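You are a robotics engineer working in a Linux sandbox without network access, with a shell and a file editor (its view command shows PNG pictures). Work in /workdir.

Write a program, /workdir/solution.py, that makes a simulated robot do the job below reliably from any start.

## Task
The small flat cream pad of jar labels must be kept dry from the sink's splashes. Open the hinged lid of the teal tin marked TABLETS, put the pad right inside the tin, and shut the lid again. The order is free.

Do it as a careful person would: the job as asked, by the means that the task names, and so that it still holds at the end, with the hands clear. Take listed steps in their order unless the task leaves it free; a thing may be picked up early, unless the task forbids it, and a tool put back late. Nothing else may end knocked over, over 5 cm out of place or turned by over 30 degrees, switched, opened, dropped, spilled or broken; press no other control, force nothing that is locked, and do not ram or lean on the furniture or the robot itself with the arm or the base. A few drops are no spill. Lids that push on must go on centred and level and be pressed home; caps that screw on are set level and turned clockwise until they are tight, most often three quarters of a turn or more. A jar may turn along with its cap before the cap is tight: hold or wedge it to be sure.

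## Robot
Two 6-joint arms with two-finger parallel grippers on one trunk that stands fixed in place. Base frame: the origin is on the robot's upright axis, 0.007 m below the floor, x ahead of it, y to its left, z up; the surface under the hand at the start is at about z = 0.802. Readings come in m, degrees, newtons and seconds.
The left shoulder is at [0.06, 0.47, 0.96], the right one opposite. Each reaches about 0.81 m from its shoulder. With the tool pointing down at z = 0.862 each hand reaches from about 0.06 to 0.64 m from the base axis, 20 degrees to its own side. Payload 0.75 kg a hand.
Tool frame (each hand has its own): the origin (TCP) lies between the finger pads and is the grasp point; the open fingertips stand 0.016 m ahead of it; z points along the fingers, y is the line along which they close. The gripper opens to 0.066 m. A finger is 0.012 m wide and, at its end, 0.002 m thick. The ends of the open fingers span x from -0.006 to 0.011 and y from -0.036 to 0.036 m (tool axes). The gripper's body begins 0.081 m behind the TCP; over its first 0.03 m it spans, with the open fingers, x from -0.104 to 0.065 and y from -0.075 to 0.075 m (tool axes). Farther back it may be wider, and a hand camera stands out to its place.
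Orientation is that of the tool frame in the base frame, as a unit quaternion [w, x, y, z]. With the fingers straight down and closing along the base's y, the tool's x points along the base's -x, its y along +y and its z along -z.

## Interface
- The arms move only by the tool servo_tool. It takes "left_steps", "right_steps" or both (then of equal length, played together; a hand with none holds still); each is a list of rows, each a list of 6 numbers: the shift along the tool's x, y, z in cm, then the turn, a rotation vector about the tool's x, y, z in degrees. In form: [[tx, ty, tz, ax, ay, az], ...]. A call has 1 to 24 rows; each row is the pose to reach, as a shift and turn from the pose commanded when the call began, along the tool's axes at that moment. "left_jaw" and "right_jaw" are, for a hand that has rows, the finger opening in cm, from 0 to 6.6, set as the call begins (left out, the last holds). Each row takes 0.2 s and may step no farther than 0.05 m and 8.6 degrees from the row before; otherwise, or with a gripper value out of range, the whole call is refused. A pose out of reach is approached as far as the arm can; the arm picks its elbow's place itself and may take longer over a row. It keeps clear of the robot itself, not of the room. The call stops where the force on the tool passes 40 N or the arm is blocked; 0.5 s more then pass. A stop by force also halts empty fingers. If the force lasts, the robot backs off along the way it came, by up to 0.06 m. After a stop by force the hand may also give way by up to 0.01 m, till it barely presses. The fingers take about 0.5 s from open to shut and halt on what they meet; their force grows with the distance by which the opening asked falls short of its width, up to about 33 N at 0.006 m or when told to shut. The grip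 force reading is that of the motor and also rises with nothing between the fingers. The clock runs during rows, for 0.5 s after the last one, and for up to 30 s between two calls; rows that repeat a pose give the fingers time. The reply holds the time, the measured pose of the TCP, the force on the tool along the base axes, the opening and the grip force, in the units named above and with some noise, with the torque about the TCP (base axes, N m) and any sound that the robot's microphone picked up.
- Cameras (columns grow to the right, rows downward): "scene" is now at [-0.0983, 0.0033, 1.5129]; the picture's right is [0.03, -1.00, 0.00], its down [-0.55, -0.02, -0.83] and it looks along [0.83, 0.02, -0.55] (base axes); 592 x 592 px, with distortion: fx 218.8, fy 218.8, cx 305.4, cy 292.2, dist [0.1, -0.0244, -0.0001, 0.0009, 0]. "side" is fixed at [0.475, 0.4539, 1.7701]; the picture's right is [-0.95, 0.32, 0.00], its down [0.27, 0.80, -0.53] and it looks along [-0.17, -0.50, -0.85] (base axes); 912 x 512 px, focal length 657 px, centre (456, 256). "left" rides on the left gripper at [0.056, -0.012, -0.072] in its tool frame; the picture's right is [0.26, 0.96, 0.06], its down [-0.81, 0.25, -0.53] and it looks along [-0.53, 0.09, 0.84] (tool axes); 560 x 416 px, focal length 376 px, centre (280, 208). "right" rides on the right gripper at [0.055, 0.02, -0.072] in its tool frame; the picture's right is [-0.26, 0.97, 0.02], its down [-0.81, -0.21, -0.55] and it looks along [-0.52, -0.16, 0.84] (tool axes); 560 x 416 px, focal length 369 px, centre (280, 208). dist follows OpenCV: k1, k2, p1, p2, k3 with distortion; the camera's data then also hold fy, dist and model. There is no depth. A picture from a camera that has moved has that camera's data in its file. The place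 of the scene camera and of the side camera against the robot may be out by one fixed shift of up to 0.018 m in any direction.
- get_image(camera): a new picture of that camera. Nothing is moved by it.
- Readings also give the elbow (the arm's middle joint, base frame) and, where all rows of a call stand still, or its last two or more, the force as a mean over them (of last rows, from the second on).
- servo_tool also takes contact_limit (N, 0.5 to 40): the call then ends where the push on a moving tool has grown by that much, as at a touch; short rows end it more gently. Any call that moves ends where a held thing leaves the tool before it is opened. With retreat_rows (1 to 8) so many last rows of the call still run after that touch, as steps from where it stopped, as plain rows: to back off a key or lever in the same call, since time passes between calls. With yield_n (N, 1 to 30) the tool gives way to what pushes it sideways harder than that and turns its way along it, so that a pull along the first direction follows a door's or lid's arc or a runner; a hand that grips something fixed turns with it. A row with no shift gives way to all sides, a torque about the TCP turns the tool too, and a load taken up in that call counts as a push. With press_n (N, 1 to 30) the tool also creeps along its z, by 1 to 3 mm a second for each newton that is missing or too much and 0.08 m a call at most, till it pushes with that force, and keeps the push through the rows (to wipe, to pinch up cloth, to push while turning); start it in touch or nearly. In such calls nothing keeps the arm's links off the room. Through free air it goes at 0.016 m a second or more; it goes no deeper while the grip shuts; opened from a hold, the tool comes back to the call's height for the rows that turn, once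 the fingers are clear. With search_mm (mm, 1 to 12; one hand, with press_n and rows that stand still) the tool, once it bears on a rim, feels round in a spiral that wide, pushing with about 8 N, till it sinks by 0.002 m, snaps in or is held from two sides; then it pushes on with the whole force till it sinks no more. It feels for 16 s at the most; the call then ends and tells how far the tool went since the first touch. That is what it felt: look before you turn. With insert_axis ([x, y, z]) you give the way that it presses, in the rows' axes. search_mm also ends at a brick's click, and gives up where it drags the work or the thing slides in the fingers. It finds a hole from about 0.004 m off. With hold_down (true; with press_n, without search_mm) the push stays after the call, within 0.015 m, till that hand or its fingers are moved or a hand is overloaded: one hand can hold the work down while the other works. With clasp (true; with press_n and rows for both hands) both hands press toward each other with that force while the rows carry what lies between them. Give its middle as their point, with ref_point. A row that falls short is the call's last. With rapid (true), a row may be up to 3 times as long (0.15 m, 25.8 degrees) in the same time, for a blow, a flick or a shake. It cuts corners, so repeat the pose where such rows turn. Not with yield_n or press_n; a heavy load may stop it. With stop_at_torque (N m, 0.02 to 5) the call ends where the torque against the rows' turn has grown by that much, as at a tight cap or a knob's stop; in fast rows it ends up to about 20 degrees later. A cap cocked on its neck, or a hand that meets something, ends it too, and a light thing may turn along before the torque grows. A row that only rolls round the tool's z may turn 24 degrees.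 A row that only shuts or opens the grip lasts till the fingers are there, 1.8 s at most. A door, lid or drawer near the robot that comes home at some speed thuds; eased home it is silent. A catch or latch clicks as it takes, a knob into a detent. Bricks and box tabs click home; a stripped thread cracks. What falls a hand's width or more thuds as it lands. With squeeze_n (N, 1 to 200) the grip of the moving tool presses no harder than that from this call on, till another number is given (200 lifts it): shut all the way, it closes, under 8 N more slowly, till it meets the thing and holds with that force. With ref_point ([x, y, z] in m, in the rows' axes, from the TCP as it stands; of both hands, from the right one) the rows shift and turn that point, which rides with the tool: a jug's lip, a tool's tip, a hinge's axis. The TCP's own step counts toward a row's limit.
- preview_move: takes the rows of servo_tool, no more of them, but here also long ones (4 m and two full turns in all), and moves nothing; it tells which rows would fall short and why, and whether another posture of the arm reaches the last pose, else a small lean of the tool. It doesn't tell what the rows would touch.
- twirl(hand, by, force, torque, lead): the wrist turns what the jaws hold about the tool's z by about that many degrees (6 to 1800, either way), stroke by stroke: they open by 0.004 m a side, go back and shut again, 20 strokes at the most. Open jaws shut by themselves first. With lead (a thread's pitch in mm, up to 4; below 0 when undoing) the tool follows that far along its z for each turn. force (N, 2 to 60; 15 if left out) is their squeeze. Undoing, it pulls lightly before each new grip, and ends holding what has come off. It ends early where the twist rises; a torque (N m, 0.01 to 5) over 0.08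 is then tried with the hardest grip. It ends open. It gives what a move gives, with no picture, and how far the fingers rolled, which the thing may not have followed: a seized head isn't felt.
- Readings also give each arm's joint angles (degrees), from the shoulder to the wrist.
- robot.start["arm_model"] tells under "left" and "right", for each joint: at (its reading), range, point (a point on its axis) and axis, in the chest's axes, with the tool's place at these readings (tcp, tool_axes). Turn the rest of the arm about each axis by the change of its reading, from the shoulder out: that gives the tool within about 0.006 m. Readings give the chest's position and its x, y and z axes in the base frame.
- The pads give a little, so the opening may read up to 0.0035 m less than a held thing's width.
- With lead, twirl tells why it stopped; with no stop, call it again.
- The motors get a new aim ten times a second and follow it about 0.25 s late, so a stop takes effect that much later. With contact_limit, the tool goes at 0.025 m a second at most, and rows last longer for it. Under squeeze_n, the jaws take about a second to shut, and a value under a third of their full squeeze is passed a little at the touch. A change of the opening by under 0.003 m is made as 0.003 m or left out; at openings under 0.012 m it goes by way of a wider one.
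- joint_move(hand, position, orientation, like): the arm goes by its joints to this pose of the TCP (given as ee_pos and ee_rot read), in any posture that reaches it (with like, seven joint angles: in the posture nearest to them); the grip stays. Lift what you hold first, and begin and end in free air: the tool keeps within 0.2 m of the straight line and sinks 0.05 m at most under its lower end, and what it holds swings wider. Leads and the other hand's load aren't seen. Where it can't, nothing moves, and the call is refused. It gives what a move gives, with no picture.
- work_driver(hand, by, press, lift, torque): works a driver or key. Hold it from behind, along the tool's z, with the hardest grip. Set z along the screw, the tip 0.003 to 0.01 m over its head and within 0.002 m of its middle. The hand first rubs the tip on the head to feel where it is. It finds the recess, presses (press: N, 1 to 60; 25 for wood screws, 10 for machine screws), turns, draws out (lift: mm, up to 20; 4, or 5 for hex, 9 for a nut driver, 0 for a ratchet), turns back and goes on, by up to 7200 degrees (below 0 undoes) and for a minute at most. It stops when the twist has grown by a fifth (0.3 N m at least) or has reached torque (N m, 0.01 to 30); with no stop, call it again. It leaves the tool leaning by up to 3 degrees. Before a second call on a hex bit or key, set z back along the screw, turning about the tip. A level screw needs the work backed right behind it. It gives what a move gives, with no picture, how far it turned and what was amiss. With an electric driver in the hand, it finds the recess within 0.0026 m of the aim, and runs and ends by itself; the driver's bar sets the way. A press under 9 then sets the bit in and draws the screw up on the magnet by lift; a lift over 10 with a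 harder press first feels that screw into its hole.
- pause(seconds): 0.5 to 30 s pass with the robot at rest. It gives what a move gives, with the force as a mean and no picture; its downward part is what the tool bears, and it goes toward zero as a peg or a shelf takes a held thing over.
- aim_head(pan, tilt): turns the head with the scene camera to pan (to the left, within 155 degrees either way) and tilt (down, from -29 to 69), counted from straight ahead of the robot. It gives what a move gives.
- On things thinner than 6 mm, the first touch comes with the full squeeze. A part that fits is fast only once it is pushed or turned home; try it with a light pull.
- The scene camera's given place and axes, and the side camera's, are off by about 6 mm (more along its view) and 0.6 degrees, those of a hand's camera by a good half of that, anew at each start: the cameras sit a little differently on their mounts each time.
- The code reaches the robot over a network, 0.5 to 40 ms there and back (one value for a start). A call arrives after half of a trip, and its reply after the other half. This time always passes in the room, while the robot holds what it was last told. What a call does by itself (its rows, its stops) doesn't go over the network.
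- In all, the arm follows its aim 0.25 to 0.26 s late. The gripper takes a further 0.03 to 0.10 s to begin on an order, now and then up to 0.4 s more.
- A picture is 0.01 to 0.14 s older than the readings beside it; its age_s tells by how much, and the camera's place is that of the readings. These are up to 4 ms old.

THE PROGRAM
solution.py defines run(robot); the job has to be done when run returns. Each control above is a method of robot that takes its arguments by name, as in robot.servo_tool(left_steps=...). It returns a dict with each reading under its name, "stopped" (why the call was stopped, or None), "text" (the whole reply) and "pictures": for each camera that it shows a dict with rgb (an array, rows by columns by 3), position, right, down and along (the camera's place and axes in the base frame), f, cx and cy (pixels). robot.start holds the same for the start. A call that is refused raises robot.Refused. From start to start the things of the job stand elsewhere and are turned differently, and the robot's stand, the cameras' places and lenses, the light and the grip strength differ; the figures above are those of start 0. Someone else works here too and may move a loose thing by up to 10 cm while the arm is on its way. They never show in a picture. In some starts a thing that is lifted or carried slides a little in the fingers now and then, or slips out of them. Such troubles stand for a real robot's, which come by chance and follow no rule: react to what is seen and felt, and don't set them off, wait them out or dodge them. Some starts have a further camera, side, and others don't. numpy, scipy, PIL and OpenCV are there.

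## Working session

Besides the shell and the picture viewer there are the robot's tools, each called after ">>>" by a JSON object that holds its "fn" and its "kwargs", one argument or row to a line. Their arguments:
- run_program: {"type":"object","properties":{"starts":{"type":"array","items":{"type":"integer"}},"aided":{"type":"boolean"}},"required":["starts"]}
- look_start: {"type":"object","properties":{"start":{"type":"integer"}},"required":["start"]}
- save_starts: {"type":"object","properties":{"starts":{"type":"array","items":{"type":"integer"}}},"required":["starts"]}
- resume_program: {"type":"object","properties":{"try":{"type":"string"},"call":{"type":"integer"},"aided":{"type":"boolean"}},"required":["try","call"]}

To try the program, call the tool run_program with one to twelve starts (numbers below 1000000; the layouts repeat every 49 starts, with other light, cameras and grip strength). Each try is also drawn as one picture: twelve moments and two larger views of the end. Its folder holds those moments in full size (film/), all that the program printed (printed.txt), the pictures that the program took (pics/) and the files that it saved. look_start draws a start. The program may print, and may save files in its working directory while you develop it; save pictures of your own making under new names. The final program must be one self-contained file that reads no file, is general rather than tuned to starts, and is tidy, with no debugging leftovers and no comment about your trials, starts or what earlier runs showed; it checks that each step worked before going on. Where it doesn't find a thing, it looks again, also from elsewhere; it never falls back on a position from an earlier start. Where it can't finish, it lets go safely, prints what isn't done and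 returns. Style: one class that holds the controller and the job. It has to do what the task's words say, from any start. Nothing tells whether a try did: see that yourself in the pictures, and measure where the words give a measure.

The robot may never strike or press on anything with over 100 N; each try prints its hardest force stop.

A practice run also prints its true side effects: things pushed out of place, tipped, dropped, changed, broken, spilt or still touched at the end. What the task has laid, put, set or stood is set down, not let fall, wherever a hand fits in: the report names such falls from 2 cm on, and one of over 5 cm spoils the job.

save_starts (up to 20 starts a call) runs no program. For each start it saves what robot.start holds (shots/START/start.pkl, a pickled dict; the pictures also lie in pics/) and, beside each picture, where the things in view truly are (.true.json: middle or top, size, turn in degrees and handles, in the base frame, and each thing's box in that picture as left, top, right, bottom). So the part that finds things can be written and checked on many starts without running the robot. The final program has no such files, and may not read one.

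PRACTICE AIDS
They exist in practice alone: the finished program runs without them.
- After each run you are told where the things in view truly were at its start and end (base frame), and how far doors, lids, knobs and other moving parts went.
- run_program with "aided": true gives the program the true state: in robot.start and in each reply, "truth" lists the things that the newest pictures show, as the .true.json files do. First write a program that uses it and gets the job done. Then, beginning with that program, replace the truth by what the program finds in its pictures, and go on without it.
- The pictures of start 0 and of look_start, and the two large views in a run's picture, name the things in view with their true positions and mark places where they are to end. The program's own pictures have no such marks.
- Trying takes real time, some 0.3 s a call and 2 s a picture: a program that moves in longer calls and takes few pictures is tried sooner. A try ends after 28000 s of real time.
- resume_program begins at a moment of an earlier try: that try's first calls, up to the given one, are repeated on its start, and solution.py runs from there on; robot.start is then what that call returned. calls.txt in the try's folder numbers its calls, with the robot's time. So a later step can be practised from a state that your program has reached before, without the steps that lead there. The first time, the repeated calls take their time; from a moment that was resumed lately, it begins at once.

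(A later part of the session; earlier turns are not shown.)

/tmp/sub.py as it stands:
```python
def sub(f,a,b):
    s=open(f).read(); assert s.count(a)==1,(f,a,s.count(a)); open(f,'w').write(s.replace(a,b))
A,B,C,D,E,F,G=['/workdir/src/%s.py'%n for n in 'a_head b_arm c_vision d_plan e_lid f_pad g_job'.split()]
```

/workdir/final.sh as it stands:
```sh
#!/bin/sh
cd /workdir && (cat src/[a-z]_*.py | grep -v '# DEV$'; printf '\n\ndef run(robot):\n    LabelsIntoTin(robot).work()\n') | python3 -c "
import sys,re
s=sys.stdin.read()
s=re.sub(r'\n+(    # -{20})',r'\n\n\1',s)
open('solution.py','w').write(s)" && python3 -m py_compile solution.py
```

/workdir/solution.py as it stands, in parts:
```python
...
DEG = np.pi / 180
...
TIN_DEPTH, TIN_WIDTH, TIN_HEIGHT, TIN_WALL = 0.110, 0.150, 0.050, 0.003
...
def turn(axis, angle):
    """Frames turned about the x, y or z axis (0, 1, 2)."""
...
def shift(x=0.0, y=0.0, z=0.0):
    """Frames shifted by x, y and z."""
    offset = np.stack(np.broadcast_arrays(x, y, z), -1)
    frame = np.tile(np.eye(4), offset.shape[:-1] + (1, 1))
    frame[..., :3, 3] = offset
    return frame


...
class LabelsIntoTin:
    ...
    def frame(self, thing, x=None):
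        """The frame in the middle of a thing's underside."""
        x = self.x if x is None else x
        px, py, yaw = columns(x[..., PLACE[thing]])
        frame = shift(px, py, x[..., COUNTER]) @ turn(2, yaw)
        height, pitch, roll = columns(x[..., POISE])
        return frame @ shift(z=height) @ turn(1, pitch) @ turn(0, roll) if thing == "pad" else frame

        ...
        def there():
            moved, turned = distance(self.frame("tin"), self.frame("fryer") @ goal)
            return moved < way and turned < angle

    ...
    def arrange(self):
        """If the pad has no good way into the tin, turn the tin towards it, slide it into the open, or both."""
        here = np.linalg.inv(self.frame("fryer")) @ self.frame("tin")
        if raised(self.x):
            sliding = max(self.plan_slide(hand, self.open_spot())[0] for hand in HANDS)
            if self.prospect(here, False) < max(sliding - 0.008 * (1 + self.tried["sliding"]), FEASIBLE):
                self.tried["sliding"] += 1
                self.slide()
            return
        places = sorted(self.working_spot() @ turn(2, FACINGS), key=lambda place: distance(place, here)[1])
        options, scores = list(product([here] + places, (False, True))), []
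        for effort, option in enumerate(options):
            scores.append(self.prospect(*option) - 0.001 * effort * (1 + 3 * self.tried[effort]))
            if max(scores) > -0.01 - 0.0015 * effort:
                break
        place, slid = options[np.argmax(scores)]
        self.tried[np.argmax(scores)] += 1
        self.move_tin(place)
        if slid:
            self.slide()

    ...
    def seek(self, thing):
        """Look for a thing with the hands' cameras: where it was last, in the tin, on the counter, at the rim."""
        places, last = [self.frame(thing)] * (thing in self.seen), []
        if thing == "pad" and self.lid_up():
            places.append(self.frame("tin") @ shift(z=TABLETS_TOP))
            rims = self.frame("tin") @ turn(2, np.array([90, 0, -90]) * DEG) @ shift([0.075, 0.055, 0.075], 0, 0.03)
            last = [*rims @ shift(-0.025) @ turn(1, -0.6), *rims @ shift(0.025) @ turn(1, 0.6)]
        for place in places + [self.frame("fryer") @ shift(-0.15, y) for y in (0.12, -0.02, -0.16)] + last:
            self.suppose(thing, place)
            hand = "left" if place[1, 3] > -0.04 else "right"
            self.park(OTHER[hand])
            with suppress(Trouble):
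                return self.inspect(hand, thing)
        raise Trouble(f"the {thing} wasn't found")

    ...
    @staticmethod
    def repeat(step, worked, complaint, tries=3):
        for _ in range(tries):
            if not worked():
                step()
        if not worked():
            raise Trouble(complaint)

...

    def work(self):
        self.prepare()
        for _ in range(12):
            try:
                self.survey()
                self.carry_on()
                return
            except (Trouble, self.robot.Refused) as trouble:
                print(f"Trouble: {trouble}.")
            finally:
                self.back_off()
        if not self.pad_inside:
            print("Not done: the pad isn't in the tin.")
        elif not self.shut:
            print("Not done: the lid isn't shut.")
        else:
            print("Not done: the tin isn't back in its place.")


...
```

View /workdir/runs/068_start223/film.png

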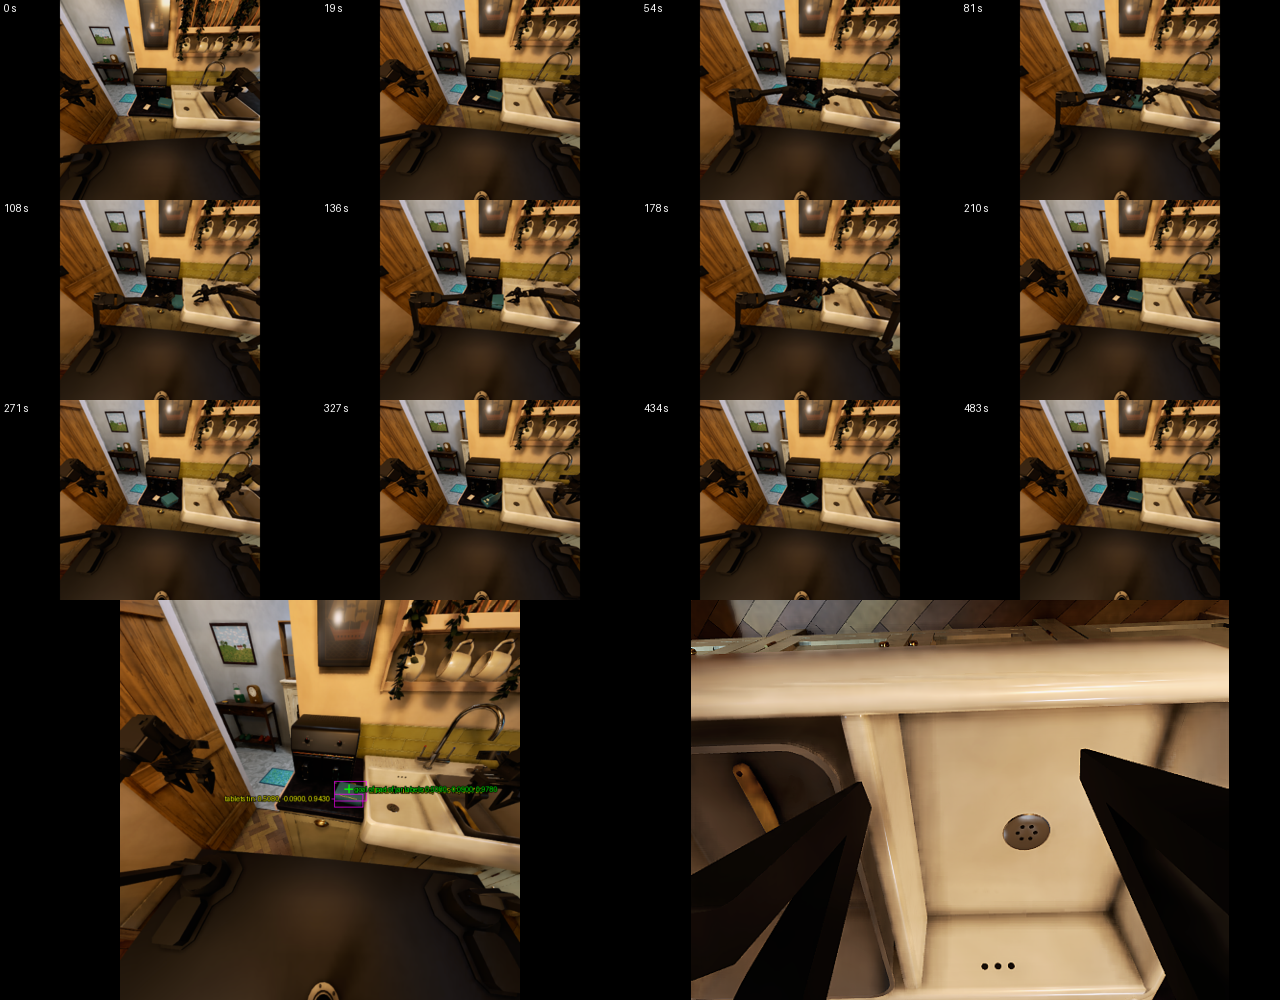

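```bash
cd /workdir && python3 - <<'EOF'
exec(open('/tmp/sub.py').read())
sub(G,"places, last = [","places, leaning = [")
sub(G,'''            rims = self.frame("tin") @ turn(2, np.array([90, 0, -90]) * DEG) @ shift([0.075, 0.055, 0.075], 0, 0.03)
            last = [*rims @ shift(-0.025) @ turn(1, -0.6), *rims @ shift(0.025) @ turn(1, 0.6)]
''','''            leaning = [self.frame("tin") @ turn(2, wall * DEG) @ shift(size / 2 + 0.025 * side, 0, 0.03)
                       @ turn(1, 0.6 * side)
                       for side in (-1, 1) for wall, size in ((90, TIN_WIDTH), (0, TIN_DEPTH), (-90, TIN_WIDTH))]
''')
sub(G,"] + last:","] + leaning:")
sub(G,'''    def work(self):
''','''    def work(self):
        """Do the job; after any trouble, back off, look at everything anew and go on from there."""
''')
sub(G,'''tries=3):
''','''tries=3):
        """Take a step until it has worked."""
''')
sub(F,'''        """If the pad has no good way into the tin, turn the tin towards it, slide it into the open, or both."""
''','''        """If the pad has no good way into the tin, turn the tin towards it, slide it into the open, or both.

        The tin stays put while the pad leans on it, and a remedy counts for less each time it has been tried.
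        """
''')
EOF
./final.sh && awk 'length>120{print FNR": "length}' solution.py; md5sum solution.py; cp solution.py tools/final_069.py
```

```text
610d1870a817f317724a3c31405c8df6  solution.py
```

>>> {"fn": "run_program", "kwargs": {
  "starts": [1000,1001,1002,1003,1004,1005,1006,1007,1008,1009,1010,1011],
  "aided": false
}}

```text
start 1000: the program ran to its end; ended at 441 s after 231 calls; force stops 0; side effects: none; picture: runs/069_start1000/film.png
truly, at the start (base frame, m): tablets tin lid middle [0.465, -0.045, 0.971], turned to -0.0 degrees (shut 0.0, open 100.0); pad of jar labels middle [0.551, 0.076, 0.92], turned -39.0 degrees; tablets tin middle [0.466, -0.044, 0.942], turned -23.0 degrees; right fryer dial middle [0.646, -0.028, 1.165], turned to 0.0 degrees (shut 0.0, open 240.0)
truly, at the end (base frame, m): tablets tin lid middle [0.463, -0.048, 0.971], turned to -0.0 degrees (shut 0.0, open 100.0); pad of jar labels middle [0.458, -0.045, 0.939], turned 66.0 degrees; tablets tin middle [0.463, -0.048, 0.942], turned -24.0 degrees
truly, parts that move: tablets tin lid turns from 0 (shut) to 100 (open) degrees: -0 at the start, -0 to 99.7 on the way, -0 at the end; right fryer dial turns from 0 (shut) to 240 (open) degrees: 0 at the start, 0 to 0 on the way, 0 at the end; right fryer drawer slides from 0 (shut) to 200 (open) mm: 0 at the start, 0 to 0 on the way, 0 at the end; left fryer dial turns from 0 (shut) to 240 (open) degrees: 0 at the start, 0 to 0 on the way, 0 at the end; left fryer drawer slides from 0 (shut) to 200 (open) mm: 0 at the start, 0 to 0 on the way, 0 at the end; dishwasher door turns from 0 (shut) to 88 (open) degrees: -0 at the start, -0 to -0 on the way, -0 at the end

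start 1001: the program ran to its end; ended at 143 s after 68 calls; force stops 0; side effects: none; picture: runs/069_start1001/film.png
truly, at the start (base frame, m): tablets tin lid middle [0.386, -0.005, 0.984], turned to 12.8 degrees (shut 0.0, open 100.0); pad of jar labels middle [0.459, 0.118, 0.92], turned 107.0 degrees; tablets tin middle [0.385, -0.004, 0.942], turned -137.0 degrees; dishwasher tablet middle [0.368, 0.013, 0.929], turned -43.0 degrees; dishwasher tablet middle [0.403, 0.044, 0.929], turned -42.0 degrees; dishwasher tablet middle [0.334, -0.017, 0.929], turned -45.0 degrees; left fryer dial middle [0.582, 0.188, 1.165], turned to 0.0 degrees (shut 0.0, open 240.0); dishwasher tablet middle [0.402, -0.022, 0.929], turned -42.0 degrees; dishwasher tablet middle [0.438, 0.01, 0.929], turned -47.0 degrees; dishwasher tablet middle [0.365, -0.055, 0.929], turned -47.0 degrees; right fryer dial middle [0.578, 0.013, 1.165], turned to 0.0 degrees (shut 0.0, open 240.0); left fryer drawer middle [0.624, 0.187, 0.994], slid to 0.0 (shut 0.0, open 0.2); right fryer drawer middle [0.62, 0.012, 0.994], slid to 0.0 (shut 0.0, open 0.2)
truly, at the end (base frame, m): tablets tin lid middle [0.384, -0.004, 0.971], turned to -0.0 degrees (shut 0.0, open 100.0); pad of jar labels middle [0.384, -0.007, 0.939], turned 63.0 degrees; tablets tin middle [0.385, -0.004, 0.942], turned -137.0 degrees; left fryer dial middle [0.582, 0.188, 1.165], turned to 0.0 degrees (shut 0.0, open 240.0)
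truly, parts that move: tablets tin lid turns from 0 (shut) to 100 (open) degrees: 12.8 at the start, -0 to 99.2 on the way, -0 at the end; left fryer dial turns from 0 (shut) to 240 (open) degrees: 0 at the start, 0 to 0 on the way, 0 at the end; right fryer dial turns from 0 (shut) to 240 (open) degrees: 0 at the start, 0 to 0 on the way, 0 at the end; left fryer drawer slides from 0 (shut) to 200 (open) mm: 0 at the start, 0 to 0 on the way, 0 at the end; right fryer drawer slides from 0 (shut) to 200 (open) mm: 0 at the start, 0 to 0 on the way, 0 at the end; dishwasher door turns from 0 (shut) to 88 (open) degrees: -0 at the start, -0 to -0 on the way, -0 at the end

start 1002: the program ran to its end; ended at 526 s after 256 calls; force stops 0; side effects: none; picture: runs/069_start1002/film.png
truly, at the start (base frame, m): tablets tin lid middle [0.43, 0.065, 0.97], turned to -0.0 degrees (shut 0.0, open 100.0); pad of jar labels middle [0.422, 0.223, 0.919], turned -79.0 degrees; tablets tin middle [0.43, 0.066, 0.941], turned 8.0 degrees; right fryer dial middle [0.569, 0.168, 1.163], turned to 0.0 degrees (shut 0.0, open 240.0); left fryer dial middle [0.553, 0.342, 1.163], turned to 0.0 degrees (shut 0.0, open 240.0); right fryer drawer middle [0.611, 0.172, 0.993], slid to 0.0 (shut 0.0, open 0.2); washing-up bowl middle [0.575, -0.585, 0.88], turned -85.0 degrees
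truly, at the end (base frame, m): tablets tin lid middle [0.43, 0.067, 0.97], turned to -0.0 degrees (shut 0.0, open 100.0); pad of jar labels middle [0.435, 0.072, 0.938], turned 160.0 degrees; tablets tin middle [0.43, 0.068, 0.941], turned 10.0 degrees; left fryer dial middle [0.553, 0.342, 1.163], turned to 0.0 degrees (shut 0.0, open 240.0); left fryer drawer middle [0.595, 0.346, 0.993], slid to 0.0 (shut 0.0, open 0.2); right fryer dial middle [0.569, 0.168, 1.163], turned to 0.0 degrees (shut 0.0, open 240.0)
truly, parts that move: tablets tin lid turns from 0 (shut) to 100 (open) degrees: -0 at the start, -0 to 95.8 on the way, -0 at the end; right fryer dial turns from 0 (shut) to 240 (open) degrees: 0 at the start, 0 to 0 on the way, 0 at the end; left fryer dial turns from 0 (shut) to 240 (open) degrees: 0 at the start, 0 to 0 on the way, 0 at the end; right fryer drawer slides from 0 (shut) to 200 (open) mm: 0 at the start, 0 to 0 on the way, 0 at the end; left fryer drawer slides from 0 (shut) to 200 (open) mm: 0 at the start, 0 to 0 on the way, 0 at the end; dishwasher door turns from 0 (shut) to 88 (open) degrees: -0 at the start, -0 to -0 on the way, -0 at the end
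Trouble: the pad isn't where it was seen.
Trouble: the pad isn't between the fingers.
Trouble: the pad isn't between the fingers.

start 1003: the program ran to its end; ended at 155 s after 68 calls; force stops 0; side effects: none; picture: runs/069_start1003/film.png
truly, at the start (base frame, m): tablets tin lid middle [0.389, -0.004, 0.971], turned to 10.5 degrees (shut 0.0, open 100.0); pad of jar labels middle [0.385, 0.211, 0.91], turned -15.0 degrees; tablets tin middle [0.389, -0.003, 0.932], turned -177.0 degrees; left fryer dial middle [0.585, 0.219, 1.154], turned to 0.0 degrees (shut 0.0, open 240.0); dishwasher tablet middle [0.342, 0.02, 0.918], turned -86.0 degrees; right fryer dial middle [0.586, 0.044, 1.154], turned to 0.0 degrees (shut 0.0, open 240.0); dishwasher tablet middle [0.388, 0.021, 0.918], turned -83.0 degrees; dishwasher tablet middle [0.435, 0.022, 0.918], turned -82.0 degrees; left fryer drawer middle [0.628, 0.219, 0.984], slid to 0.0 (shut 0.0, open 0.2); right fryer drawer middle [0.628, 0.044, 0.984], slid to 0.0 (shut 0.0, open 0.2); air fryer middle [0.721, 0.132, 1.059], turned -90.0 degrees
truly, at the end (base frame, m): tablets tin lid middle [0.389, -0.003, 0.96], turned to -0.0 degrees (shut 0.0, open 100.0); pad of jar labels middle [0.381, -0.007, 0.929], turned -87.0 degrees; tablets tin middle [0.389, -0.004, 0.932], turned -177.0 degrees; left fryer dial middle [0.585, 0.219, 1.154], turned to 0.0 degrees (shut 0.0, open 240.0)
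truly, parts that move: tablets tin lid turns from 0 (shut) to 100 (open) degrees: 10.5 at the start, -0 to 100 on the way, -0 at the end; left fryer dial turns from 0 (shut) to 240 (open) degrees: 0 at the start, 0 to 0 on the way, 0 at the end; right fryer dial turns from 0 (shut) to 240 (open) degrees: 0 at the start, 0 to 0 on the way, 0 at the end; left fryer drawer slides from 0 (shut) to 200 (open) mm: 0 at the start, 0 to 0 on the way, 0 at the end; right fryer drawer slides from 0 (shut) to 200 (open) mm: 0 at the start, 0 to 0 on the way, 0 at the end; dishwasher door turns from 0 (shut) to 88 (open) degrees: -0 at the start, -0 to -0 on the way, -0 at the end

start 1004: the program ran to its end; ended at 389 s after 231 calls; force stops 0; side effects: none; picture: runs/069_start1004/film.png
truly, at the start (base frame, m): tablets tin lid middle [0.429, 0.061, 0.957], turned to -0.0 degrees (shut 0.0, open 100.0); pad of jar labels middle [0.323, 0.265, 0.907], turned 10.0 degrees; tablets tin middle [0.43, 0.061, 0.929], turned -117.0 degrees; left fryer dial middle [0.569, 0.322, 1.151], turned to 0.0 degrees (shut 0.0, open 240.0); right fryer dial middle [0.579, 0.148, 1.151], turned to 0.0 degrees (shut 0.0, open 240.0); left fryer drawer middle [0.611, 0.325, 0.98], slid to 0.0 (shut 0.0, open 0.2); right fryer drawer middle [0.621, 0.15, 0.98], slid to 0.0 (shut 0.0, open 0.2); washing-up bowl middle [0.549, -0.613, 0.868], turned -87.0 degrees
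truly, at the end (base frame, m): tablets tin lid middle [0.44, 0.056, 0.957], turned to -0.0 degrees (shut 0.0, open 100.0); pad of jar labels middle [0.449, 0.063, 0.926], turned -32.0 degrees; tablets tin middle [0.441, 0.056, 0.929], turned -122.0 degrees; left fryer dial middle [0.569, 0.322, 1.151], turned to 0.0 degrees (shut 0.0, open 240.0); left fryer drawer middle [0.611, 0.325, 0.98], slid to 0.0 (shut 0.0, open 0.2); right fryer dial middle [0.579, 0.148, 1.151], turned to 0.0 degrees (shut 0.0, open 240.0)
truly, parts that move: tablets tin lid turns from 0 (shut) to 100 (open) degrees: -0 at the start, -0 to 99.1 on the way, -0 at the end; left fryer dial turns from 0 (shut) to 240 (open) degrees: 0 at the start, 0 to 0 on the way, 0 at the end; right fryer dial turns from 0 (shut) to 240 (open) degrees: 0 at the start, 0 to 0 on the way, 0 at the end; left fryer drawer slides from 0 (shut) to 200 (open) mm: 0 at the start, 0 to 0 on the way, 0 at the end; right fryer drawer slides from 0 (shut) to 200 (open) mm: 0 at the start, 0 to 0 on the way, 0 at the end; hot tap turns from 0 (shut) to 80 (open) degrees: 0 at the start, 0 to 0 on the way, 0 at the end; dishwasher door turns from 0 (shut) to 88 (open) degrees: -0 at the start, -0 to -0 on the way, -0 at the end

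start 1005: the program ran to its end; ended at 423 s after 247 calls; force stops 0; side effects: none; picture: runs/069_start1005/film.png
truly, at the start (base frame, m): tablets tin lid middle [0.396, 0.044, 0.958], turned to -0.0 degrees (shut 0.0, open 100.0); pad of jar labels middle [0.394, 0.271, 0.907], turned 159.0 degrees; tablets tin middle [0.396, 0.044, 0.929], turned -47.0 degrees; left fryer dial middle [0.583, 0.284, 1.152], turned to 0.0 degrees (shut 0.0, open 240.0); right fryer dial middle [0.593, 0.109, 1.152], turned to 0.0 degrees (shut 0.0, open 240.0); left fryer drawer middle [0.625, 0.286, 0.981], slid to 0.0 (shut 0.0, open 0.2); right fryer drawer middle [0.635, 0.112, 0.981], slid to 0.0 (shut 0.0, open 0.2)
truly, at the end (base frame, m): tablets tin lid middle [0.396, 0.038, 0.958], turned to -0.0 degrees (shut 0.0, open 100.0); pad of jar labels middle [0.395, 0.044, 0.926], turned -143.0 degrees; tablets tin middle [0.397, 0.038, 0.929], turned -53.0 degrees; left fryer dial middle [0.583, 0.284, 1.152], turned to 0.0 degrees (shut 0.0, open 240.0); left fryer drawer middle [0.625, 0.286, 0.981], slid to 0.0 (shut 0.0, open 0.2)
truly, parts that move: tablets tin lid turns from 0 (shut) to 100 (open) degrees: -0 at the start, -0 to 100 on the way, -0 at the end; left fryer dial turns from 0 (shut) to 240 (open) degrees: 0 at the start, 0 to 0 on the way, 0 at the end; right fryer dial turns from 0 (shut) to 240 (open) degrees: 0 at the start, 0 to 0 on the way, 0 at the end; left fryer drawer slides from 0 (shut) to 200 (open) mm: 0 at the start, 0 to 0 on the way, 0 at the end; right fryer drawer slides from 0 (shut) to 200 (open) mm: 0 at the start, 0 to 0 on the way, 0 at the end; dishwasher door turns from 0 (shut) to 88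 (open) degrees: -0 at the start, -0 to -0 on the way, -0 at the end

start 1006: the program ran to its end; ended at 208 s after 106 calls; force stops 0; side effects: none; picture: runs/069_start1006/film.png
truly, at the start (base frame, m): tablets tin lid middle [0.383, 0.06, 0.958], turned to 0.0 degrees (shut 0.0, open 100.0); pad of jar labels middle [0.354, 0.299, 0.907], turned -131.0 degrees; tablets tin middle [0.384, 0.06, 0.929], turned -115.0 degrees; left fryer dial middle [0.556, 0.242, 1.151], turned to 0.0 degrees (shut 0.0, open 240.0); right fryer dial middle [0.556, 0.067, 1.151], turned to 0.0 degrees (shut 0.0, open 240.0); left fryer drawer middle [0.598, 0.242, 0.981], slid to 0.0 (shut 0.0, open 0.2); right fryer drawer middle [0.598, 0.067, 0.981], slid to 0.0 (shut 0.0, open 0.2); air fryer middle [0.691, 0.155, 1.056], turned -90.0 degrees; washing-up bowl middle [0.482, -0.691, 0.868], turned -90.0 degrees; tap spout middle [0.723, -0.548, 1.22], turned to 35.0 degrees (shut -40.0, open 40.0)
truly, at the end (base frame, m): tablets tin lid middle [0.381, 0.061, 0.958], turned to 0.0 degrees (shut 0.0, open 100.0); pad of jar labels middle [0.384, 0.068, 0.926], turned 155.0 degrees; tablets tin middle [0.382, 0.06, 0.929], turned -116.0 degrees; left fryer dial middle [0.556, 0.242, 1.151], turned to 0.0 degrees (shut 0.0, open 240.0); left fryer drawer middle [0.598, 0.242, 0.981], slid to 0.0 (shut 0.0, open 0.2)
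truly, parts that move: tablets tin lid turns from 0 (shut) to 100 (open) degrees: 0 at the start, 0 to 96.3 on the way, 0 at the end; left fryer dial turns from 0 (shut) to 240 (open) degrees: 0 at the start, 0 to 0 on the way, 0 at the end; right fryer dial turns from 0 (shut) to 240 (open) degrees: 0 at the start, 0 to 0 on the way, 0 at the end; left fryer drawer slides from 0 (shut) to 200 (open) mm: 0 at the start, 0 to 0 on the way, 0 at the end; right fryer drawer slides from 0 (shut) to 200 (open) mm: 0 at the start, 0 to 0 on the way, 0 at the end; tap spout turns from -40 (shut) to 40 (open) degrees: 35 at the start, 35 to 35 on the way, 35 at the end

start 1007: the program ran to its end; ended at 444 s after 237 calls; force stops 0; side effects: none; picture: runs/069_start1007/film.png
truly, at the start (base frame, m): tablets tin lid middle [0.529, -0.09, 0.972], turned to -0.0 degrees (shut 0.0, open 100.0); pad of jar labels middle [0.497, 0.12, 0.921], turned 154.0 degrees; tablets tin middle [0.528, -0.09, 0.943], turned 71.0 degrees; right fryer dial middle [0.65, -0.011, 1.166], turned to 0.0 degrees (shut 0.0, open 240.0)
truly, at the end (base frame, m): tablets tin lid middle [0.505, -0.088, 0.972], turned to -0.0 degrees (shut 0.0, open 100.0); pad of jar labels middle [0.507, -0.073, 0.94], turned 45.0 degrees; tablets tin middle [0.504, -0.088, 0.943], turned 73.0 degrees
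truly, parts that move: tablets tin lid turns from 0 (shut) to 100 (open) degrees: -0 at the start, -0 to 99.7 on the way, -0 at the end; right fryer dial turns from 0 (shut) to 240 (open) degrees: 0 at the start, 0 to 0 on the way, 0 at the end; right fryer drawer slides from 0 (shut) to 200 (open) mm: 0 at the start, 0 to 0 on the way, 0 at the end; left fryer dial turns from 0 (shut) to 240 (open) degrees: 0 at the start, 0 to 0 on the way, 0 at the end; left fryer drawer slides from 0 (shut) to 200 (open) mm: 0 at the start, 0 to 0 on the way, 0 at the end; hot tap turns from 0 (shut) to 80 (open) degrees: 0 at the start, 0 to 0 on the way, 0 at the end; dishwasher door turns from 0 (shut) to 88 (open) degrees: -0 at the start, -0 to -0 on the way, -0 at the end
Trouble: no hand can release the catch.

start 1008: the program ran to its end; ended at 1110 s after 581 calls; force stops 0; side effects: none; picture: runs/069_start1008/film.png
truly, at the start (base frame, m): tablets tin lid middle [0.488, -0.032, 0.968], turned to -0.0 degrees (shut 0.0, open 100.0); pad of jar labels middle [0.476, 0.164, 0.917], turned 168.0 degrees; tablets tin middle [0.488, -0.033, 0.939], turned 161.0 degrees; left fryer dial middle [0.649, 0.195, 1.162], turned to 0.0 degrees (shut 0.0, open 240.0); right fryer dial middle [0.649, 0.02, 1.162], turned to 0.0 degrees (shut 0.0, open 240.0)
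truly, at the end (base frame, m): tablets tin lid middle [0.46, -0.095, 1.022], turned to 99.1 degrees (shut 0.0, open 100.0); pad of jar labels middle [0.479, 0.038, 0.942], turned 156.0 degrees; tablets tin middle [0.488, -0.032, 0.939], turned 156.0 degrees
truly, parts that move: tablets tin lid turns from 0 (shut) to 100 (open) degrees: -0 at the start, -0 to 99.1 on the way, 99.1 at the end; left fryer dial turns from 0 (shut) to 240 (open) degrees: 0 at the start, 0 to 0 on the way, 0 at the end; right fryer dial turns from 0 (shut) to 240 (open) degrees: 0 at the start, 0 to 0 on the way, 0 at the end; right fryer drawer slides from 0 (shut) to 200 (open) mm: 0 at the start, 0 to 0 on the way, 0 at the end; left fryer drawer slides from 0 (shut) to 200 (open) mm: 0 at the start, 0 to 0 on the way, 0 at the end; dishwasher door turns from 0 (shut) to 88 (open) degrees: -0 at the start, -0 to -0 on the way, -0 at the end; hot tap turns from 0 (shut) to 80 (open) degrees: 0 at the start, 0 to 0 on the way, 0 at the end
Trouble: the pad isn't between the fingers.
Trouble: the pad isn't where it was seen.
Trouble: the pad isn't where it was seen.
Trouble: the pad isn't between the fingers.
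Trouble: the pad isn't where it was seen.
Trouble: the pad isn't where it was seen.
Trouble: the pad isn't where it was seen.
Trouble: the pad isn't where it was seen.
Trouble: the pad wasn't found.
Trouble: the pad wasn't found.
Trouble: the pad wasn't found.
Trouble: the pad wasn't found.
Not done: the pad isn't in the tin.

start 1009: the program ran to its end; ended at 359 s after 191 calls; force stops 0; side effects: none; picture: runs/069_start1009/film.png
truly, at the start (base frame, m): tablets tin lid middle [0.362, 0.066, 0.963], turned to -0.0 degrees (shut 0.0, open 100.0); pad of jar labels middle [0.439, 0.32, 0.912], turned -46.0 degrees; tablets tin middle [0.362, 0.067, 0.934], turned 7.0 degrees; left fryer dial middle [0.529, 0.305, 1.156], turned to 0.0 degrees (shut 0.0, open 240.0); right fryer dial middle [0.547, 0.131, 1.156], turned to 0.0 degrees (shut 0.0, open 240.0); left fryer drawer middle [0.571, 0.309, 0.986], slid to 0.0 (shut 0.0, open 0.2); right fryer drawer middle [0.589, 0.135, 0.986], slid to 0.0 (shut 0.0, open 0.2); air fryer middle [0.673, 0.232, 1.061], turned -84.0 degrees; washing-up bowl middle [0.551, -0.63, 0.873], turned -84.0 degrees
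truly, at the end (base frame, m): tablets tin lid middle [0.358, 0.064, 0.963], turned to -0.0 degrees (shut 0.0, open 100.0); pad of jar labels middle [0.349, 0.066, 0.931], turned 96.0 degrees; tablets tin middle [0.358, 0.065, 0.934], turned 7.0 degrees; left fryer dial middle [0.529, 0.305, 1.156], turned to 0.0 degrees (shut 0.0, open 240.0); left fryer drawer middle [0.571, 0.309, 0.986], slid to 0.0 (shut 0.0, open 0.2); right fryer dial middle [0.547, 0.131, 1.156], turned to 0.0 degrees (shut 0.0, open 240.0)
truly, parts that move: tablets tin lid turns from 0 (shut) to 100 (open) degrees: -0 at the start, -0 to 98.7 on the way, -0 at the end; left fryer dial turns from 0 (shut) to 240 (open) degrees: 0 at the start, 0 to 0 on the way, 0 at the end; right fryer dial turns from 0 (shut) to 240 (open) degrees: 0 at the start, 0 to 0 on the way, 0 at the end; left fryer drawer slides from 0 (shut) to 200 (open) mm: 0 at the start, 0 to 0 on the way, 0 at the end; right fryer drawer slides from 0 (shut) to 200 (open) mm: 0 at the start, 0 to 0 on the way, 0 at the end; dishwasher door turns from 0 (shut) to 88 (open) degrees: -0 at the start, -0 to -0 on the way, -0 at the end

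start 1010: the program ran to its end; ended at 198 s after 90 calls; force stops 0; side effects: none; picture: runs/069_start1010/film.png
truly, at the start (base frame, m): tablets tin lid middle [0.372, -0.086, 0.974], turned to 8.2 degrees (shut 0.0, open 100.0); pad of jar labels middle [0.416, 0.078, 0.915], turned 52.0 degrees; tablets tin middle [0.372, -0.086, 0.937], turned 97.0 degrees; right fryer dial middle [0.563, -0.042, 1.16], turned to 0.0 degrees (shut 0.0, open 240.0); dishwasher tablet middle [0.343, -0.04, 0.923], turned -173.0 degrees; dishwasher tablet middle [0.392, -0.037, 0.923], turned -171.0 degrees; right fryer drawer middle [0.605, -0.039, 0.989], slid to 0.0 (shut 0.0, open 0.2); left fryer dial middle [0.549, 0.133, 1.16], turned to 0.0 degrees (shut 0.0, open 240.0)
truly, at the end (base frame, m): tablets tin lid middle [0.373, -0.086, 0.966], turned to -0.0 degrees (shut 0.0, open 100.0); pad of jar labels middle [0.371, -0.074, 0.934], turned -104.0 degrees; tablets tin middle [0.372, -0.086, 0.937], turned 97.0 degrees; left fryer dial middle [0.549, 0.133, 1.16], turned to 0.0 degrees (shut 0.0, open 240.0)
truly, parts that move: tablets tin lid turns from 0 (shut) to 100 (open) degrees: 8.2 at the start, -0 to 98.3 on the way, -0 at the end; right fryer dial turns from 0 (shut) to 240 (open) degrees: 0 at the start, 0 to 0 on the way, 0 at the end; right fryer drawer slides from 0 (shut) to 200 (open) mm: 0 at the start, 0 to 0 on the way, 0 at the end; left fryer dial turns from 0 (shut) to 240 (open) degrees: 0 at the start, 0 to 0 on the way, 0 at the end; left fryer drawer slides from 0 (shut) to 200 (open) mm: 0 at the start, 0 to 0 on the way, 0 at the end; dishwasher door turns from 0 (shut) to 88 (open) degrees: -0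 at the start, -0 to -0 on the way, -0 at the end

start 1011: the program ran to its end; ended at 212 s after 112 calls; force stops 0; side effects: none; picture: runs/069_start1011/film.png
truly, at the start (base frame, m): tablets tin lid middle [0.43, 0.093, 0.954], turned to -0.0 degrees (shut 0.0, open 100.0); pad of jar labels middle [0.39, 0.334, 0.904], turned -54.0 degrees; tablets tin middle [0.431, 0.092, 0.926], turned -161.0 degrees; left fryer dial middle [0.564, 0.331, 1.148], turned to 0.0 degrees (shut 0.0, open 240.0); right fryer dial middle [0.584, 0.157, 1.148], turned to 0.0 degrees (shut 0.0, open 240.0); left fryer drawer middle [0.606, 0.336, 0.978], slid to 0.0 (shut 0.0, open 0.2); right fryer drawer middle [0.626, 0.162, 0.978], slid to 0.0 (shut 0.0, open 0.2); air fryer middle [0.708, 0.259, 1.053], turned -84.0 degrees
truly, at the end (base frame, m): tablets tin lid middle [0.434, 0.08, 0.954], turned to -0.0 degrees (shut 0.0, open 100.0); pad of jar labels middle [0.429, 0.078, 0.923], turned -71.0 degrees; tablets tin middle [0.434, 0.08, 0.926], turned -161.0 degrees; left fryer dial middle [0.564, 0.331, 1.148], turned to 0.0 degrees (shut 0.0, open 240.0); left fryer drawer middle [0.606, 0.336, 0.978], slid to 0.0 (shut 0.0, open 0.2); right fryer dial middle [0.584, 0.157, 1.148], turned to 0.0 degrees (shut 0.0, open 240.0)
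truly, parts that move: tablets tin lid turns from 0 (shut) to 100 (open) degrees: -0 at the start, -0 to 99.7 on the way, -0 at the end; left fryer dial turns from 0 (shut) to 240 (open) degrees: 0 at the start, 0 to 0 on the way, 0 at the end; right fryer dial turns from 0 (shut) to 240 (open) degrees: 0 at the start, 0 to 0 on the way, 0 at the end; left fryer drawer slides from 0 (shut) to 200 (open) mm: 0 at the start, 0 to 0 on the way, 0 at the end; right fryer drawer slides from 0 (shut) to 200 (open) mm: 0 at the start, 0 to 0 on the way, 0 at the end
```

```bash
cd /workdir && ls runs/069_start1008/pics | grep png | tr '\n' ' ' | sed 's/.png//g' | cut -c1-2500; echo; sed -n 1,3p runs/069_start1008/calls.txt | cut -c1-200; grep -n "squeeze" runs/069_start1008/calls.txt | cut -c1-160
```

```text
000_left 000_right 000_scene 000_side 005_scene 007_right 011_left 015_right 020_left 023_left 024_right 038_left 059_left 063_left 067_right 069_left 072_right 083_left 085_left 089_right 091_left 094_right 104_left 108_scene 112_left 115_right 117_right 118_left 132_right 150_right 152_scene 155_left 159_right 161_left 164_right 172_left 174_left 178_right 180_left 182_right 191_left 196_scene 199_left 202_left 212_left 215_left 217_left 219_left 221_left 233_scene 235_scene 237_scene 239_left 241_left 243_left 245_left 247_left 249_left 252_left 255_left 265_left 269_scene 271_scene 273_scene 275_left 277_left 279_left 281_left 284_left 287_left 298_left 302_scene 304_scene 306_scene 308_left 310_left 312_left 314_left 316_left 318_left 321_left 325_left 327_left 329_left 342_scene 344_left 346_left 348_left 351_left 363_left 367_scene 369_scene 371_scene 373_left 375_left 377_left 379_left 381_left 383_left 385_left 389_left 398_left 402_scene 404_scene 406_scene 408_left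 410_left 412_left 414_left 416_left 418_left 420_left 423_left 433_left 437_scene 439_scene 441_scene 443_left 445_left 447_left 449_left 451_left 453_left 455_left 458_left 468_left 472_scene 474_scene 476_scene 478_left 480_left 482_left 484_left 486_left 489_right 492_left 494_left 498_right 501_left 503_left 507_right 511_scene 513_scene 515_scene 517_left 520_right 523_left 525_left 527_left 530_right 534_left 536_left 539_right 542_left 544_left 547_right 550_scene 552_scene 554_scene 556_left 559_right 562_left 564_left 566_left 569_right 572_left 574_left 578_right 581_left 583_left 586_right 589_scene 591_scene 593_scene 595_left 598_right 601_left 603_left 605_left 607_left 611_right 614_left 616_left 620_right 623_left 625_left 628_right 

1 3.9 s servo_tool
2 5.2 s servo_tool
3 6.3 s aim_head
```

```bash
cd /workdir && cat > tools/ps.py <<'EOF'
import sys,glob,cv2,numpy as np
cols,scale,run=int(sys.argv[1]),float(sys.argv[2]),sys.argv[3]
ims=[]
for n in sys.argv[4:]:
    f=sorted(glob.glob(f'/workdir/runs/{run}/pics/{n}*.png'))[0]
    im=(255*(cv2.imread(f)/255.)**.7).astype('u1'); im=cv2.resize(im,(int(560*scale),int(416*scale)),interpolation=cv2.INTER_AREA)
    cv2.putText(im,f.split('/')[-1][:-4],(4,14),0,.5,(0,255,0),1); ims.append(im)
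while len(ims)%cols: ims.append(ims[0]*0)
cv2.imwrite('/workdir/v/a.png',np.vstack([np.hstack(ims[i:i+cols]) for i in range(0,len(ims),cols)]))
EOF
python3 tools/ps.py 5 .55 069_start1008 221 239 243 249 255 265 287 298 325 329 344 351 363 389 398 458 468 480 492 501
```

```text
(no output)
```

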